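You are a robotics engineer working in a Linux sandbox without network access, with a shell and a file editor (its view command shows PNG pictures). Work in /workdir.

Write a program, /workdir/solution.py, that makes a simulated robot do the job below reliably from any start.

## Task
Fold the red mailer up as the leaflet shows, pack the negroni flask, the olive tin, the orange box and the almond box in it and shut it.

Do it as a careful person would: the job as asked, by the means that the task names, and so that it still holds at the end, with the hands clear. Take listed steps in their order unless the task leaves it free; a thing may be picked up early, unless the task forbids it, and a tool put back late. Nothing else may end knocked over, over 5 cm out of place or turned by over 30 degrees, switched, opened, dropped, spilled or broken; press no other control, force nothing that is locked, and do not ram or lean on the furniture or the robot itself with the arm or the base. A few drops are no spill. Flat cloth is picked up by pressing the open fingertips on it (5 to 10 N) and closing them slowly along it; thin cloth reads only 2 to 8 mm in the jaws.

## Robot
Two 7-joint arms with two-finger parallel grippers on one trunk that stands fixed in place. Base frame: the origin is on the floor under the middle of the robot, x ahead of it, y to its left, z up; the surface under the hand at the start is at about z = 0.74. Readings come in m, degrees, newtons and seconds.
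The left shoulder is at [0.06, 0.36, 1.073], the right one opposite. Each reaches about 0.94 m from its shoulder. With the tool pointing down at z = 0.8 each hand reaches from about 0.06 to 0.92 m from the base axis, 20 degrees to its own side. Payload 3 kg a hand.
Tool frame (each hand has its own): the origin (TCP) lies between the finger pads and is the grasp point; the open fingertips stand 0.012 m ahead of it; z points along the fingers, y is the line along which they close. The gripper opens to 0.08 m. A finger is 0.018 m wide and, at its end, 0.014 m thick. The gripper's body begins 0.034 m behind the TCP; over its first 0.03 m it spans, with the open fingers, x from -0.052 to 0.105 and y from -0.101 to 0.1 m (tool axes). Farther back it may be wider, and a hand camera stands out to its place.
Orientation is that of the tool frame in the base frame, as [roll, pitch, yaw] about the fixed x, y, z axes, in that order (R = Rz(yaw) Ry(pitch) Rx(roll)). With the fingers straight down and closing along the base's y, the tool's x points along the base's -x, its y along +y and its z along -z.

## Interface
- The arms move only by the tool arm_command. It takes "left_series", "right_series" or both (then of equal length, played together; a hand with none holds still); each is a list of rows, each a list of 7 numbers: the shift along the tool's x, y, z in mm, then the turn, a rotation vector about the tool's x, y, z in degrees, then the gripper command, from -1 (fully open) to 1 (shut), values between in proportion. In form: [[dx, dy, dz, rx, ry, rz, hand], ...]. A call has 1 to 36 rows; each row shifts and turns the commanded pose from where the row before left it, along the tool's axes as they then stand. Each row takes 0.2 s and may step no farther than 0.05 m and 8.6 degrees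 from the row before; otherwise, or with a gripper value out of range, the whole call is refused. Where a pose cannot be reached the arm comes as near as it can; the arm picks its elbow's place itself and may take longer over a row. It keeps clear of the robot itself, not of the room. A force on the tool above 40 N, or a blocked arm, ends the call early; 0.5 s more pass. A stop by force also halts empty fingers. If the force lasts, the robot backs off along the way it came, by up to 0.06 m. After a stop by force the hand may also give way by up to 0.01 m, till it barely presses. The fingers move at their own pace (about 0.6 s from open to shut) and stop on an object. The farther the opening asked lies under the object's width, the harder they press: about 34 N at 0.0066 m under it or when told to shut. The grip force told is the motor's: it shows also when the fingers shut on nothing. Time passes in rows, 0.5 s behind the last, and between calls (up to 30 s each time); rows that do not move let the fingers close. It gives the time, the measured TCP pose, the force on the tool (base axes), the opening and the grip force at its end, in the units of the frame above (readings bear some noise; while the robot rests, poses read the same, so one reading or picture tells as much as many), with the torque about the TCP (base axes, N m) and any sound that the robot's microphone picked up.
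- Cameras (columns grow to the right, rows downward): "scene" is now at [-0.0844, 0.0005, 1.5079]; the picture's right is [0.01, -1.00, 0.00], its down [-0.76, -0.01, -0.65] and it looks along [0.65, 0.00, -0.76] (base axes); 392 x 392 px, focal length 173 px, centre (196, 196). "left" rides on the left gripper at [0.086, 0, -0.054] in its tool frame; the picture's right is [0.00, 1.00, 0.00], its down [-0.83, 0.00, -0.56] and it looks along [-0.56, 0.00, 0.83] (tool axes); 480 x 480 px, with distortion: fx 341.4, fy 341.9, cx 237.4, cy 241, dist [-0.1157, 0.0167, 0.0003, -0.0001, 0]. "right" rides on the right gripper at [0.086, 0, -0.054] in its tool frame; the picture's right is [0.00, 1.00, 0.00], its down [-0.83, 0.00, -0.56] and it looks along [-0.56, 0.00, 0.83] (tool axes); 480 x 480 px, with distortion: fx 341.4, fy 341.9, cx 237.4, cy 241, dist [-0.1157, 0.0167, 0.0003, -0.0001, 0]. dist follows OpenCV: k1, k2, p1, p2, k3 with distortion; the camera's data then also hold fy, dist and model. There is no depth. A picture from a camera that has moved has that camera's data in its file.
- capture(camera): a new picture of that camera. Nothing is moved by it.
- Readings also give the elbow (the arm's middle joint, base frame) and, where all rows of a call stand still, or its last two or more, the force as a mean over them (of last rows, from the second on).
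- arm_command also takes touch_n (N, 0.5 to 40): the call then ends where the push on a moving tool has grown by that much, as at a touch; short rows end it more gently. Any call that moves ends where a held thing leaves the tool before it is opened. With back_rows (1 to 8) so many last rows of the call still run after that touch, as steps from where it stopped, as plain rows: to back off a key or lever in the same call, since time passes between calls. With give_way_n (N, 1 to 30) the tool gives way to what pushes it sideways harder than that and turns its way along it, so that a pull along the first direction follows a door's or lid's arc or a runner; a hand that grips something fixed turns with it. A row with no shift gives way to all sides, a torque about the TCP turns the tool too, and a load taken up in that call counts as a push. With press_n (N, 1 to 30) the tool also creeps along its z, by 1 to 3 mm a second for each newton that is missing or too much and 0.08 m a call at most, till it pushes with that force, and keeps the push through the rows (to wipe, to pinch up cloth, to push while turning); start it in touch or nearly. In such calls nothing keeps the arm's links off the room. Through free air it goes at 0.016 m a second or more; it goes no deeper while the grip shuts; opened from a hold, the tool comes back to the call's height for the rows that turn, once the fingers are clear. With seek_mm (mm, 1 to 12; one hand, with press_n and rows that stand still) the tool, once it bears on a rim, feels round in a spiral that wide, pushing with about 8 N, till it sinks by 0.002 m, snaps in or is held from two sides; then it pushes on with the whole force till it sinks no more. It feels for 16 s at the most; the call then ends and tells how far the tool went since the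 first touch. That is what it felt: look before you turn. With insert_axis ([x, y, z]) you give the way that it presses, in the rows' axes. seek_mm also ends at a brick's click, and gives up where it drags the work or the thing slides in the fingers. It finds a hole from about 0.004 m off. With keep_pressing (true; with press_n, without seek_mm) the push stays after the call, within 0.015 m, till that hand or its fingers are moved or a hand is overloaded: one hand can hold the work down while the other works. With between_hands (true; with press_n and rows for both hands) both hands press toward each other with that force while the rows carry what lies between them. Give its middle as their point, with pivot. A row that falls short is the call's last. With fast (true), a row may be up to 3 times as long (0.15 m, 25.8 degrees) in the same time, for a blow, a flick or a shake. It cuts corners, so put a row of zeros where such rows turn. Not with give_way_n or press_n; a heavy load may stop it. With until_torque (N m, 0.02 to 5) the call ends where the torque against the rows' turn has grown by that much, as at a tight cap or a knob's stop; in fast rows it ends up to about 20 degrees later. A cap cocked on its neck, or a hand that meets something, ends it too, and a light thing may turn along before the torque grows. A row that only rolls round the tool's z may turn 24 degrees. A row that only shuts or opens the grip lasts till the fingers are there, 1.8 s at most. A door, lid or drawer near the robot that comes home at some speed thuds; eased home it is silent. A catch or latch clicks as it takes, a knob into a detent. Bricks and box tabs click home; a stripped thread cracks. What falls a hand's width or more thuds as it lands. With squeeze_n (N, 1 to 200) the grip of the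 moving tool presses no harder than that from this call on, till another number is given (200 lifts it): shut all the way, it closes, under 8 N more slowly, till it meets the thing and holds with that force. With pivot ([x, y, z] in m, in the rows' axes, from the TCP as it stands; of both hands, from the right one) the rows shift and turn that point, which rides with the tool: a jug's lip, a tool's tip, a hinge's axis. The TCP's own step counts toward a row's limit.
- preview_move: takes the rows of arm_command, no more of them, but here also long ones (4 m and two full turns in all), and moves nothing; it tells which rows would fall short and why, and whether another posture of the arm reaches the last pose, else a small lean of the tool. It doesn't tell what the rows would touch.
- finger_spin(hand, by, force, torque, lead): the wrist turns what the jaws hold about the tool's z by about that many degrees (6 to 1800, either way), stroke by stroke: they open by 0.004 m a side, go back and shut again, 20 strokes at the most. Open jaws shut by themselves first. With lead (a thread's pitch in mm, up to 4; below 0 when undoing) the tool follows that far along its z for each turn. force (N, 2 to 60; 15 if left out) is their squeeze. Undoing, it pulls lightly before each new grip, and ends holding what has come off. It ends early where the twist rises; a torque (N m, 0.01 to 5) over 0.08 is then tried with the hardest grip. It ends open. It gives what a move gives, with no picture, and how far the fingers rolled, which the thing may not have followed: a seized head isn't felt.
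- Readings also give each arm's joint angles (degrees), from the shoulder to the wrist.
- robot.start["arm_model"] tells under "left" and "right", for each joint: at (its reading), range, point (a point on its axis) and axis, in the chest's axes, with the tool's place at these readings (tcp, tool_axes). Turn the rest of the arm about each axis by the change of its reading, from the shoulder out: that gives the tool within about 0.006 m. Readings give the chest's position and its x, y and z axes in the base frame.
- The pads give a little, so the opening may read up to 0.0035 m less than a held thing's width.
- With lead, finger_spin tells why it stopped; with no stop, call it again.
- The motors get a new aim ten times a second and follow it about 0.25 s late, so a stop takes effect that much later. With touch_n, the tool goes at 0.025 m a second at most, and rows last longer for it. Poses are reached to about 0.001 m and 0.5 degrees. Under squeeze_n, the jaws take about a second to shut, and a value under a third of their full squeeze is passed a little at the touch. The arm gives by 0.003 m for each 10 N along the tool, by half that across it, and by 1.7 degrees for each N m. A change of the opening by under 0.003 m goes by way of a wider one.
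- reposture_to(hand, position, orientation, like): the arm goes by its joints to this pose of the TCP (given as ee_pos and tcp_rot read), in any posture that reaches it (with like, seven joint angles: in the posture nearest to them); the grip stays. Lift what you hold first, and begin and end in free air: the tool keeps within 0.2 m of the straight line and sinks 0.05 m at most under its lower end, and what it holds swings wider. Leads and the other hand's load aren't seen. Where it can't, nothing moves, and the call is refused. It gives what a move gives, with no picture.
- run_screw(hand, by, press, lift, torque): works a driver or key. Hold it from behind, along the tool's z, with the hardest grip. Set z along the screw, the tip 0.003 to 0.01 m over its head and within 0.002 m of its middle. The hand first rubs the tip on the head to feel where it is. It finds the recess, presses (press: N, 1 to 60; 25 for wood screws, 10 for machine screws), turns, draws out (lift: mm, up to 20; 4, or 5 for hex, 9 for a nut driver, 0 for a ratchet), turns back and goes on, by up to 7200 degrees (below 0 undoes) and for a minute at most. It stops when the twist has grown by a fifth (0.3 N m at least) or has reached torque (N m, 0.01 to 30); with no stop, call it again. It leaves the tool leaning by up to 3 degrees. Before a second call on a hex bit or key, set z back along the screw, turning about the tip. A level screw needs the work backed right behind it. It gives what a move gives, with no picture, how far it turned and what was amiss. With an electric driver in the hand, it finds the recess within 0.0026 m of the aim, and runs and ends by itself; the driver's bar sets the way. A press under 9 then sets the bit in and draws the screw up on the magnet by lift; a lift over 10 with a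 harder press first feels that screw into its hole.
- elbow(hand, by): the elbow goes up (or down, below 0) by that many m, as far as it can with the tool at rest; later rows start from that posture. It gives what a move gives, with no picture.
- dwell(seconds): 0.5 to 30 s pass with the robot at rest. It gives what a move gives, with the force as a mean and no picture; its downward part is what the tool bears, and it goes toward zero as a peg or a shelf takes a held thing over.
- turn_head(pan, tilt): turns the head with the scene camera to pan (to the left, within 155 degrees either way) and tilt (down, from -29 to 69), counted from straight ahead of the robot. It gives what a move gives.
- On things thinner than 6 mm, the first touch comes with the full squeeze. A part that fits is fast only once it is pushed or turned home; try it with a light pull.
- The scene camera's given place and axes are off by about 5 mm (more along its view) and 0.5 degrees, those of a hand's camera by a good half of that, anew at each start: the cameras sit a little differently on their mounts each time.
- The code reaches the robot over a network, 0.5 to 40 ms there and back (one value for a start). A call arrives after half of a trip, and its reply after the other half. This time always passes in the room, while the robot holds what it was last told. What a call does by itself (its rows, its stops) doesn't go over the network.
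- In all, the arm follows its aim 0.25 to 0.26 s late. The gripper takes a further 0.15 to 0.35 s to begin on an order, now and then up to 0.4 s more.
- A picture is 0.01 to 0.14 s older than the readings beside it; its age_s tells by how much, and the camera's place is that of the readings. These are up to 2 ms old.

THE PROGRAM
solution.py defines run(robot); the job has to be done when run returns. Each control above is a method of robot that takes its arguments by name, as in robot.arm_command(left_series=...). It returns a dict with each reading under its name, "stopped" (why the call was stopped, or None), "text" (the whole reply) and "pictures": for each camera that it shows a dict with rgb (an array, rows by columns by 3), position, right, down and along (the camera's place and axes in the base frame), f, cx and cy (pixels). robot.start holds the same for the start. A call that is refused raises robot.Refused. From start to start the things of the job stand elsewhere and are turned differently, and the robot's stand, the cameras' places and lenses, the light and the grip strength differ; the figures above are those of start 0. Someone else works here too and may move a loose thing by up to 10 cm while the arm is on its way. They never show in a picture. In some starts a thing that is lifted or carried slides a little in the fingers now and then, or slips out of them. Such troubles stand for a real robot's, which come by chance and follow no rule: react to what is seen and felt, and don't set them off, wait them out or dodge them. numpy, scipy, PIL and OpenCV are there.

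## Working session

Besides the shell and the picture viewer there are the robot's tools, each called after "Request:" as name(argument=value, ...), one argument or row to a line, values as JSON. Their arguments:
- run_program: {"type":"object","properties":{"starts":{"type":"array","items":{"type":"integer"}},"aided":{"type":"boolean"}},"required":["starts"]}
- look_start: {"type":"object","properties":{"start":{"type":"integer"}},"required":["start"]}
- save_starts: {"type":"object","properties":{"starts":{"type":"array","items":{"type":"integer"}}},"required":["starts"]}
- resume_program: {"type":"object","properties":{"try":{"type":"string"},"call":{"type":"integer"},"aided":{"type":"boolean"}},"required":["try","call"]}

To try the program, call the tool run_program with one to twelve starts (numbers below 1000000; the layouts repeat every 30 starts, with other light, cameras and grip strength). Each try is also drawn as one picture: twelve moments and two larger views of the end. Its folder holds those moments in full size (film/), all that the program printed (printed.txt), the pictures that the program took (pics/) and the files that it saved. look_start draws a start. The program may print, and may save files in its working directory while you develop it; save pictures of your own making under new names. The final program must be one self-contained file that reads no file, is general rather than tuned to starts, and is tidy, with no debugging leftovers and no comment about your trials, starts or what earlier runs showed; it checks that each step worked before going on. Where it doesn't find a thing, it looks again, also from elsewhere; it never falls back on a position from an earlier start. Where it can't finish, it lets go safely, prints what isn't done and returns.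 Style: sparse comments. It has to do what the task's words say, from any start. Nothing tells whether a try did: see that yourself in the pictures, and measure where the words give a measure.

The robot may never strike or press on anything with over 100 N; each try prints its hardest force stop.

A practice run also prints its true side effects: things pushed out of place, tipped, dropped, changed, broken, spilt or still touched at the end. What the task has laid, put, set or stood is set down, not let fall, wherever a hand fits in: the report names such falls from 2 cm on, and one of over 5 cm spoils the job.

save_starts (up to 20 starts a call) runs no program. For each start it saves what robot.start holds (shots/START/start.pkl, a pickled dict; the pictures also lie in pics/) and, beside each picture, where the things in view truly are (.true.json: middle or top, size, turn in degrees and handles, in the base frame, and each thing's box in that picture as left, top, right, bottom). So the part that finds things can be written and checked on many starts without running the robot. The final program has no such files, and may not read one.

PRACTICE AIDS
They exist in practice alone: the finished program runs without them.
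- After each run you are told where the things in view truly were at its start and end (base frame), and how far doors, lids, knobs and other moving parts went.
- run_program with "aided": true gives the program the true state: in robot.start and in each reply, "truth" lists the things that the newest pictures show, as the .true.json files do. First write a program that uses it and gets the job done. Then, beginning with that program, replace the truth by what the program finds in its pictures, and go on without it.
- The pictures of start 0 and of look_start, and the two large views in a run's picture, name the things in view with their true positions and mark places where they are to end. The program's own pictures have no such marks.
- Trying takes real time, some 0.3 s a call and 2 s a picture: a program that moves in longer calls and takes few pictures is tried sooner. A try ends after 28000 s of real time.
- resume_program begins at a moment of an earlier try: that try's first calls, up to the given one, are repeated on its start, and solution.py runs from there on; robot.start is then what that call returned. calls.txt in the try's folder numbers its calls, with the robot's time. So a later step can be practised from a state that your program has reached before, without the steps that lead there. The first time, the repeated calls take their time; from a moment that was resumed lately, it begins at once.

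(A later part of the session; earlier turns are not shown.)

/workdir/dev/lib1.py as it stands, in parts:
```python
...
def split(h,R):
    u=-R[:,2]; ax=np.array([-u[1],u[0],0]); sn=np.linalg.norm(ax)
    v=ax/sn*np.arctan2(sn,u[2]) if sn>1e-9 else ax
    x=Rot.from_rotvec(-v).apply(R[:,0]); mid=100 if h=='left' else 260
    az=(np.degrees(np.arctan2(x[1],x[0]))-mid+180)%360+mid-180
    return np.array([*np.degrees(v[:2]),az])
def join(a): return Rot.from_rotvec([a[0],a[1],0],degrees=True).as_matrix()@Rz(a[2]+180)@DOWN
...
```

View /workdir/dev/v.png

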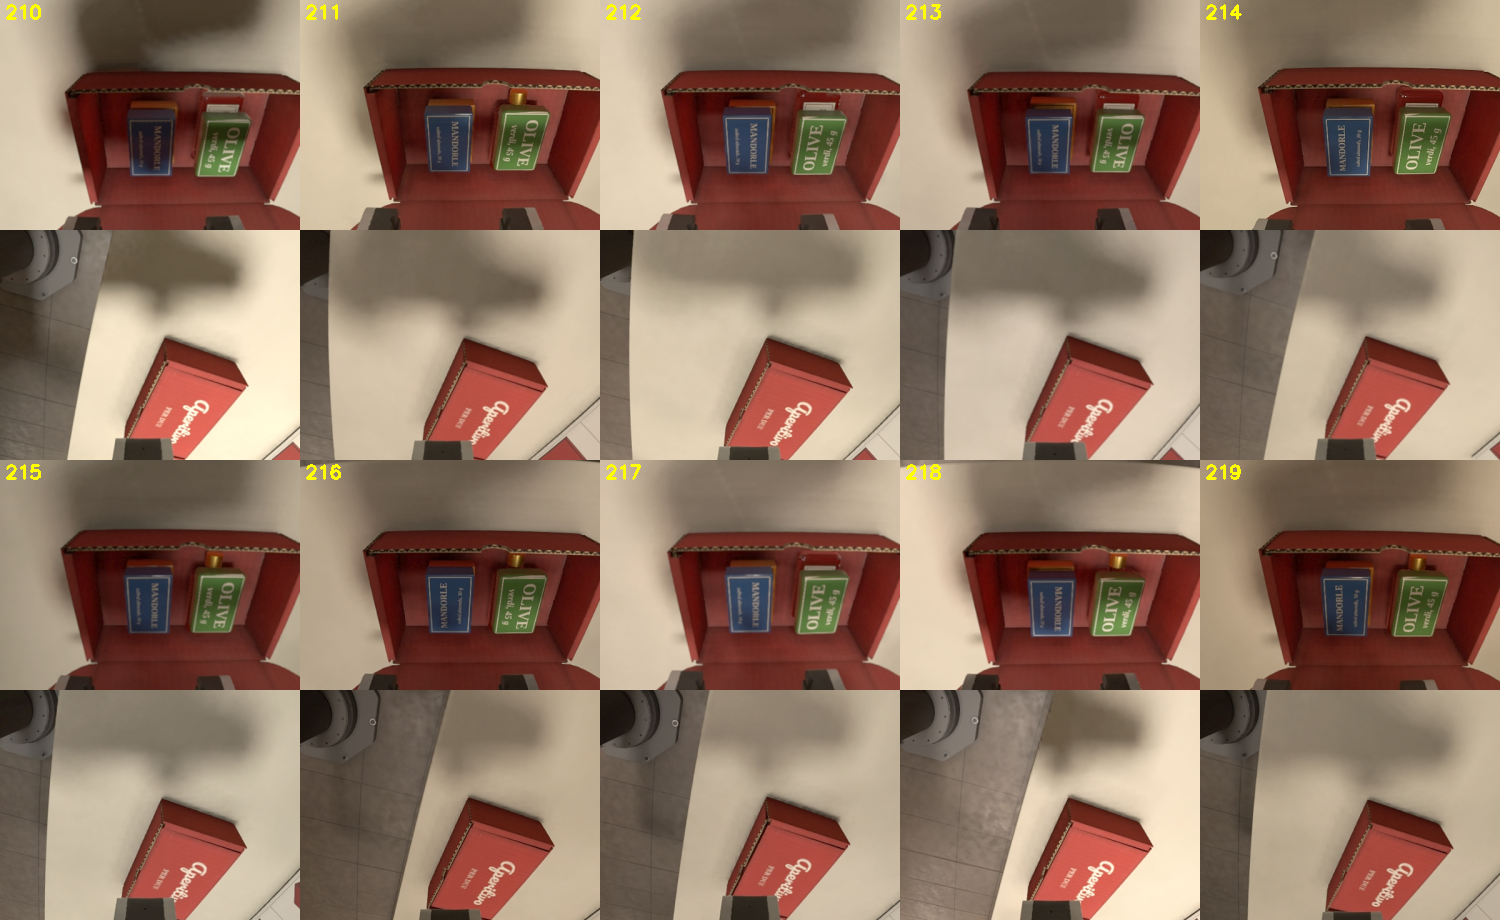

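```bash
cd /workdir; SCENE=0 dev/b 3; for s in 211; do python3 - <<'E'
import glob
fs=sorted(glob.glob('/workdir/runs/104_start211/pics/*.png')); print(' '.join(f.split('/')[-1][:-4].replace('_left','L').replace('_right','R') for f in fs))
E
done
```

```text
000L 000R 000_scene 002L 003R 005L 006R 009L 010R 014L 027L 030L 043L 046R 059R 062R 075R 078L 079R 087L 088R 097L 098R 101L 102R 104L 105R 114L 115R 138L 139R 141L 142R 162L 163R 206L 207R 219R 233R 235R 264L 265R 274L 287L 289L 318L 319R 324L 338L 342R 348R 351R 365R 369L 382L 387R 400R 403L 404R 414L 415R 431L 432R 448L 449R 476L 477R
```

Request:
run_program(
  starts=[211,212,213],
  aided=true,
)

```text
start 211: the program ran to its end; ended at 248 s after 154 calls; force stops 0; side effects: none; picture: runs/105_start211/film.png
truly, at the start (base frame, m): red mailer middle [0.524, 0.119, 0.741], turned -124.0 degrees; negroni flask middle [0.482, 0.385, 0.749], turned 120.0 degrees; red mailer inside top [0.527, 0.117, 0.743], turned -124.0 degrees; olive tin middle [0.627, 0.371, 0.749], turned 56.0 degrees; orange box middle [0.628, -0.357, 0.749], turned -168.0 degrees; almond box middle [0.502, -0.233, 0.75], turned 27.0 degrees; red mailer right lid wing middle [0.61, -0.069, 0.741], turned to 0.0 degrees (shut 90.0, open 0.0); red mailer right back ear middle [0.529, -0.03, 0.741], turned to 0.0 degrees (shut 90.0, open 0.0); red mailer left front ear middle [0.518, 0.268, 0.741], turned to -0.0 degrees (shut 90.0, open 0.0); red mailer front wall middle [0.45, 0.168, 0.741], turned to 0.0 degrees (shut 90.0, open 0.0); red mailer left outer wall middle [0.595, 0.226, 0.741], turned to -0.0 degrees (shut 90.0, open 0.0); red mailer right inner wall middle [0.416, -0.041, 0.741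], turned to 0.0 degrees (shut 90.0, open 0.0); red mailer right wall top middle [0.434, -0.014, 0.741], turned to 0.0 degrees (shut 90.0, open 0.0); red mailer left wall top middle [0.613, 0.253, 0.741], turned to 0.0 degrees (shut 90.0, open 0.0); red mailer right outer wall middle [0.452, 0.013, 0.741], turned to -0.0 degrees (shut 90.0, open 0.0); red mailer left inner wall middle [0.631, 0.28, 0.741], turned to 0.0 degrees (shut 90.0, open 0.0)
truly, at the end (base frame, m): red mailer middle [0.426, 0.163, 0.742], turned 180.0 degrees; negroni flask middle [0.547, 0.454, 0.749], turned 179.0 degrees; red mailer inside top [0.426, 0.159, 0.743], turned 180.0 degrees; olive tin middle [0.415, 0.456, 0.749], turned 180.0 degrees; orange box middle [0.541, -0.455, 0.749], turned 180.0 degrees; almond box middle [0.419, -0.455, 0.75], turned 0.0 degrees; red mailer left front ear middle [0.545, 0.236, 0.769], turned to -27.3 degrees (shut 90.0, open 0.0); red mailer left lid wing middle [0.534, 0.093, 0.859], turned to -0.8 degrees (shut 90.0, open 0.0); red mailer front wall middle [0.426, 0.225, 0.771], turned to 85.0 degrees (shut 90.0, open 0.0); red mailer tuck flap middle [0.425, 0.088, 0.941], turned to 0.8 degrees (shut 90.0, open 0.0); red mailer left outer wall middle [0.554, 0.162, 0.742], turned to -0.1 degrees (shut 90.0, open 0.0); red mailer left wall top middle [0.587, 0.162, 0.741], turned to 0.1 degrees (shut 90.0, open 0.0); red mailer lid middle [0.425, 0.094, 0.858], turned to 0.5 degrees (shut 90.0, open 0.0); red mailer left inner wall middle [0.619, 0.162, 0.742], turned to 0.3 degrees (shut 90.0, open 0.0); red mailer left back ear middle [0.546, 0.095, 0.769], turned to -11.7 degrees (shut 90.0, open 0.0); red mailer back wall middle [0.425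, 0.101, 0.771], turned to 85.0 degrees (shut 90.0, open 0.0)
truly, parts that move: red mailer right lid wing turns from 90 (shut) to 0 (open) degrees: 0 at the start, 0 to 0.6 on the way, 0.5 at the end; red mailer right back ear turns from 90 (shut) to 0 (open) degrees: 0 at the start, -31.2 to 0.5 on the way, -31.2 at the end; red mailer left front ear turns from 90 (shut) to 0 (open) degrees: -0 at the start, -62.3 to 0.1 on the way, -27.3 at the end; red mailer front wall turns from 90 (shut) to 0 (open) degrees: 0 at the start, 0 to 156.1 on the way, 85 at the end; red mailer left outer wall turns from 90 (shut) to 0 (open) degrees: -0 at the start, -1.6 to 0.2 on the way, -0.1 at the end; red mailer right inner wall turns from 90 (shut) to 0 (open) degrees: 0 at the start, 0 to 0 on the way, -0 at the end; red mailer right wall top turns from 90 (shut) to 0 (open) degrees: 0 at the start, 0 to 0 on the way, -0 at the end; red mailer left wall top turns from 90 (shut) to 0 (open) degrees: 0 at the start, 0 to 2.4 on the way, 0.1 at the end

start 212: the program ran to its end; ended at 236 s after 138 calls; force stops 0; side effects: none; picture: runs/105_start212/film.png
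truly, at the start (base frame, m): red mailer middle [0.454, -0.107, 0.741], turned -91.0 degrees; negroni flask middle [0.492, 0.258, 0.749], turned -28.0 degrees; red mailer inside top [0.458, -0.107, 0.743], turned -91.0 degrees; olive tin middle [0.633, 0.197, 0.749], turned 147.0 degrees; orange box middle [0.477, -0.438, 0.749], turned -59.0 degrees; almond box middle [0.674, -0.434, 0.75], turned 10.0 degrees; red mailer left back ear middle [0.544, 0.012, 0.741], turned to 0.0 degrees (shut 90.0, open 0.0); red mailer left wall top middle [0.458, 0.054, 0.741], turned to 0.0 degrees (shut 90.0, open 0.0); red mailer left inner wall middle [0.459, 0.086, 0.741], turned to 0.0 degrees (shut 90.0, open 0.0); red mailer left outer wall middle [0.457, 0.021, 0.741], turned to -0.0 degrees (shut 90.0, open 0.0); red mailer left lid wing middle [0.633, -0.002, 0.741], turned to 0.0 degrees (shut 90.0, open 0.0); red mailer back wall middle [0.543, -0.109, 0.741], turned to -0.0 degrees (shut 90.0, open 0.0); red mailer left front ear middle [0.37, 0.016, 0.741], turned to -0.0 degrees (shut 90.0, open 0.0); red mailer lid middle [0.63, -0.111, 0.741], turned to -0.0 degrees (shut 90.0, open 0.0); red mailer right inner wall middle [0.45, -0.3, 0.741], turned to 0.0 degrees (shut 90.0, open 0.0); red mailer right wall top middle [0.451, -0.268, 0.741], turned to 0.0 degrees (shut 90.0, open 0.0)
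truly, at the end (base frame, m): red mailer middle [0.424, 0.162, 0.742], turned 179.0 degrees; negroni flask middle [0.539, 0.455, 0.749], turned 1.0 degrees; red mailer inside top [0.424, 0.158, 0.743], turned 179.0 degrees; olive tin middle [0.412, 0.455, 0.749], turned -179.0 degrees; orange box middle [0.535, -0.454, 0.749], turned -1.0 degrees; almond box middle [0.674, -0.434, 0.75], turned 10.0 degrees; red mailer left front ear middle [0.543, 0.234, 0.768], turned to -24.2 degrees (shut 90.0, open 0.0); red mailer left lid wing middle [0.532, 0.093, 0.859], turned to 0.2 degrees (shut 90.0, open 0.0); red mailer front wall middle [0.425, 0.225, 0.771], turned to 83.4 degrees (shut 90.0, open 0.0); red mailer tuck flap middle [0.423, 0.088, 0.941], turned to 0.8 degrees (shut 90.0, open 0.0); red mailer left outer wall middle [0.552, 0.161, 0.742], turned to -0.2 degrees (shut 90.0, open 0.0); red mailer left wall top middle [0.585, 0.16, 0.741], turned to 0.1 degrees (shut 90.0, open 0.0); red mailer lid middle [0.423, 0.094, 0.858], turned to 0.2 degrees (shut 90.0, open 0.0); red mailer left inner wall middle [0.617, 0.16, 0.742], turned to 0.4 degrees (shut 90.0, open 0.0); red mailer left back ear middle [0.543, 0.094, 0.769], turned to -11.9 degrees (shut 90.0, open 0.0); red mailer back wall middle [0.423, 0.101, 0.771], turned to 85.4 degrees (shut 90.0, open 0.0)
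truly, parts that move: red mailer left back ear turns from 90 (shut) to 0 (open) degrees: 0 at the start, -31.3 to 0.2 on the way, -11.9 at the end; red mailer left wall top turns from 90 (shut) to 0 (open) degrees: 0 at the start, -0.5 to 1.5 on the way, 0.1 at the end; red mailer left inner wall turns from 90 (shut) to 0 (open) degrees: 0 at the start, 0 to 1.2 on the way, 0.4 at the end; red mailer left outer wall turns from 90 (shut) to 0 (open) degrees: -0 at the start, -1.8 to 1.5 on the way, -0.2 at the end; red mailer left lid wing turns from 90 (shut) to 0 (open) degrees: 0 at the start, 0 to 0.2 on the way, 0.2 at the end; red mailer back wall turns from 90 (shut) to 0 (open) degrees: -0 at the start, -0.2 to 150.1 on the way, 85.4 at the end; red mailer left front ear turns from 90 (shut) to 0 (open) degrees: -0 at the start, -59 to 0.1 on the way, -24.2 at the end; red mailer lid turns from 90 (shut) to 0 (open) degrees: -0 at the start, -0 to 13.5 on the way, 0.2 at the end

start 213: the program ran to its end; ended at 291 s after 186 calls; force stops 0; side effects: none; picture: runs/105_start213/film.png
truly, at the start (base frame, m): red mailer middle [0.534, -0.081, 0.741], turned -38.0 degrees; negroni flask middle [0.605, 0.351, 0.749], turned -92.0 degrees; red mailer inside top [0.537, -0.078, 0.743], turned -38.0 degrees; olive tin middle [0.516, 0.182, 0.749], turned 35.0 degrees; orange box middle [0.685, -0.347, 0.749], turned 180.0 degrees; almond box middle [0.45, -0.316, 0.75], turned 88.0 degrees; red mailer tuck flap middle [0.693, 0.123, 0.741], turned to -0.0 degrees (shut 90.0, open 0.0); red mailer left lid wing middle [0.557, 0.125, 0.741], turned to 0.0 degrees (shut 90.0, open 0.0); red mailer lid middle [0.642, 0.057,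 0.741], turned to -0.0 degrees (shut 90.0, open 0.0); red mailer right front ear middle [0.576, -0.224, 0.741], turned to -0.0 degrees (shut 90.0, open 0.0); red mailer back wall middle [0.589, -0.011, 0.741], turned to -0.0 degrees (shut 90.0, open 0.0); red mailer left back ear middle [0.492, 0.062, 0.741], turned to 0.0 degrees (shut 90.0, open 0.0); red mailer right lid wing middle [0.728, -0.009, 0.741], turned to 0.0 degrees (shut 90.0, open 0.0); red mailer right inner wall middle [0.686, -0.2, 0.741], turned to 0.0 degrees (shut 90.0, open 0.0); red mailer right wall top middle [0.661, -0.18, 0.741], turned to 0.0 degrees (shut 90.0, open 0.0); red mailer right outer wall middle [0.635, -0.16, 0.741], turned to -0.0 degrees (shut 90.0, open 0.0)
truly, at the end (base frame, m): red mailer middle [0.426, 0.161, 0.742], turned 179.0 degrees; negroni flask middle [0.535, 0.456, 0.749], turned -1.0 degrees; red mailer inside top [0.426, 0.157, 0.743], turned 179.0 degrees; olive tin middle [0.671, 0.455, 0.749], turned 0.0 degrees; orange box middle [0.538, -0.456, 0.749], turned 180.0 degrees; almond box middle [0.66, -0.453, 0.75], turned 0.0 degrees; red mailer left front ear middle [0.545, 0.233, 0.769], turned to -25.5 degrees (shut 90.0, open 0.0); red mailer left lid wing middle [0.533, 0.091, 0.859], turned to 0.2 degrees (shut 90.0, open 0.0); red mailer front wall middle [0.426, 0.223, 0.771], turned to 83.9 degrees (shut 90.0, open 0.0); red mailer tuck flap middle [0.424, 0.087, 0.941], turned to 0.8 degrees (shut 90.0, open 0.0); red mailer left outer wall middle [0.554, 0.16, 0.742], turned to -0.9 degrees (shut 90.0, open 0.0); red mailer left wall top middle [0.587, 0.159, 0.742], turned to 0.2 degrees (shut 90.0, open 0.0); red mailer lid middle [0.424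, 0.093, 0.858], turned to 0.7 degrees (shut 90.0, open 0.0); red mailer left inner wall middle [0.619, 0.159, 0.742], turned to 0.4 degrees (shut 90.0, open 0.0); red mailer left back ear middle [0.545, 0.093, 0.77], turned to -11.9 degrees (shut 90.0, open 0.0); red mailer back wall middle [0.425, 0.1, 0.771], turned to 85.0 degrees (shut 90.0, open 0.0)
truly, parts that move: red mailer tuck flap turns from 90 (shut) to 0 (open) degrees: -0 at the start, -0 to 2.6 on the way, 0.8 at the end; red mailer left lid wing turns from 90 (shut) to 0 (open) degrees: 0 at the start, 0 to 0.2 on the way, 0.2 at the end; red mailer lid turns from 90 (shut) to 0 (open) degrees: -0 at the start, -0 to 13.9 on the way, 0.7 at the end; red mailer right front ear turns from 90 (shut) to 0 (open) degrees: -0 at the start, -58.4 to 0.1 on the way, -27.8 at the end; red mailer back wall turns from 90 (shut) to 0 (open) degrees: -0 at the start, -0.2 to 149.9 on the way, 85 at the end; red mailer left back ear turns from 90 (shut) to 0 (open) degrees: 0 at the start, -31 to 0.2 on the way, -11.9 at the end; red mailer right lid wing turns from 90 (shut) to 0 (open) degrees: 0 at the start, 0 to 0.2 on the way, 0.2 at the end; red mailer right inner wall turns from 90 (shut) to 0 (open) degrees: 0 at the start, 0 to 0 on the way, 0 at the end
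```

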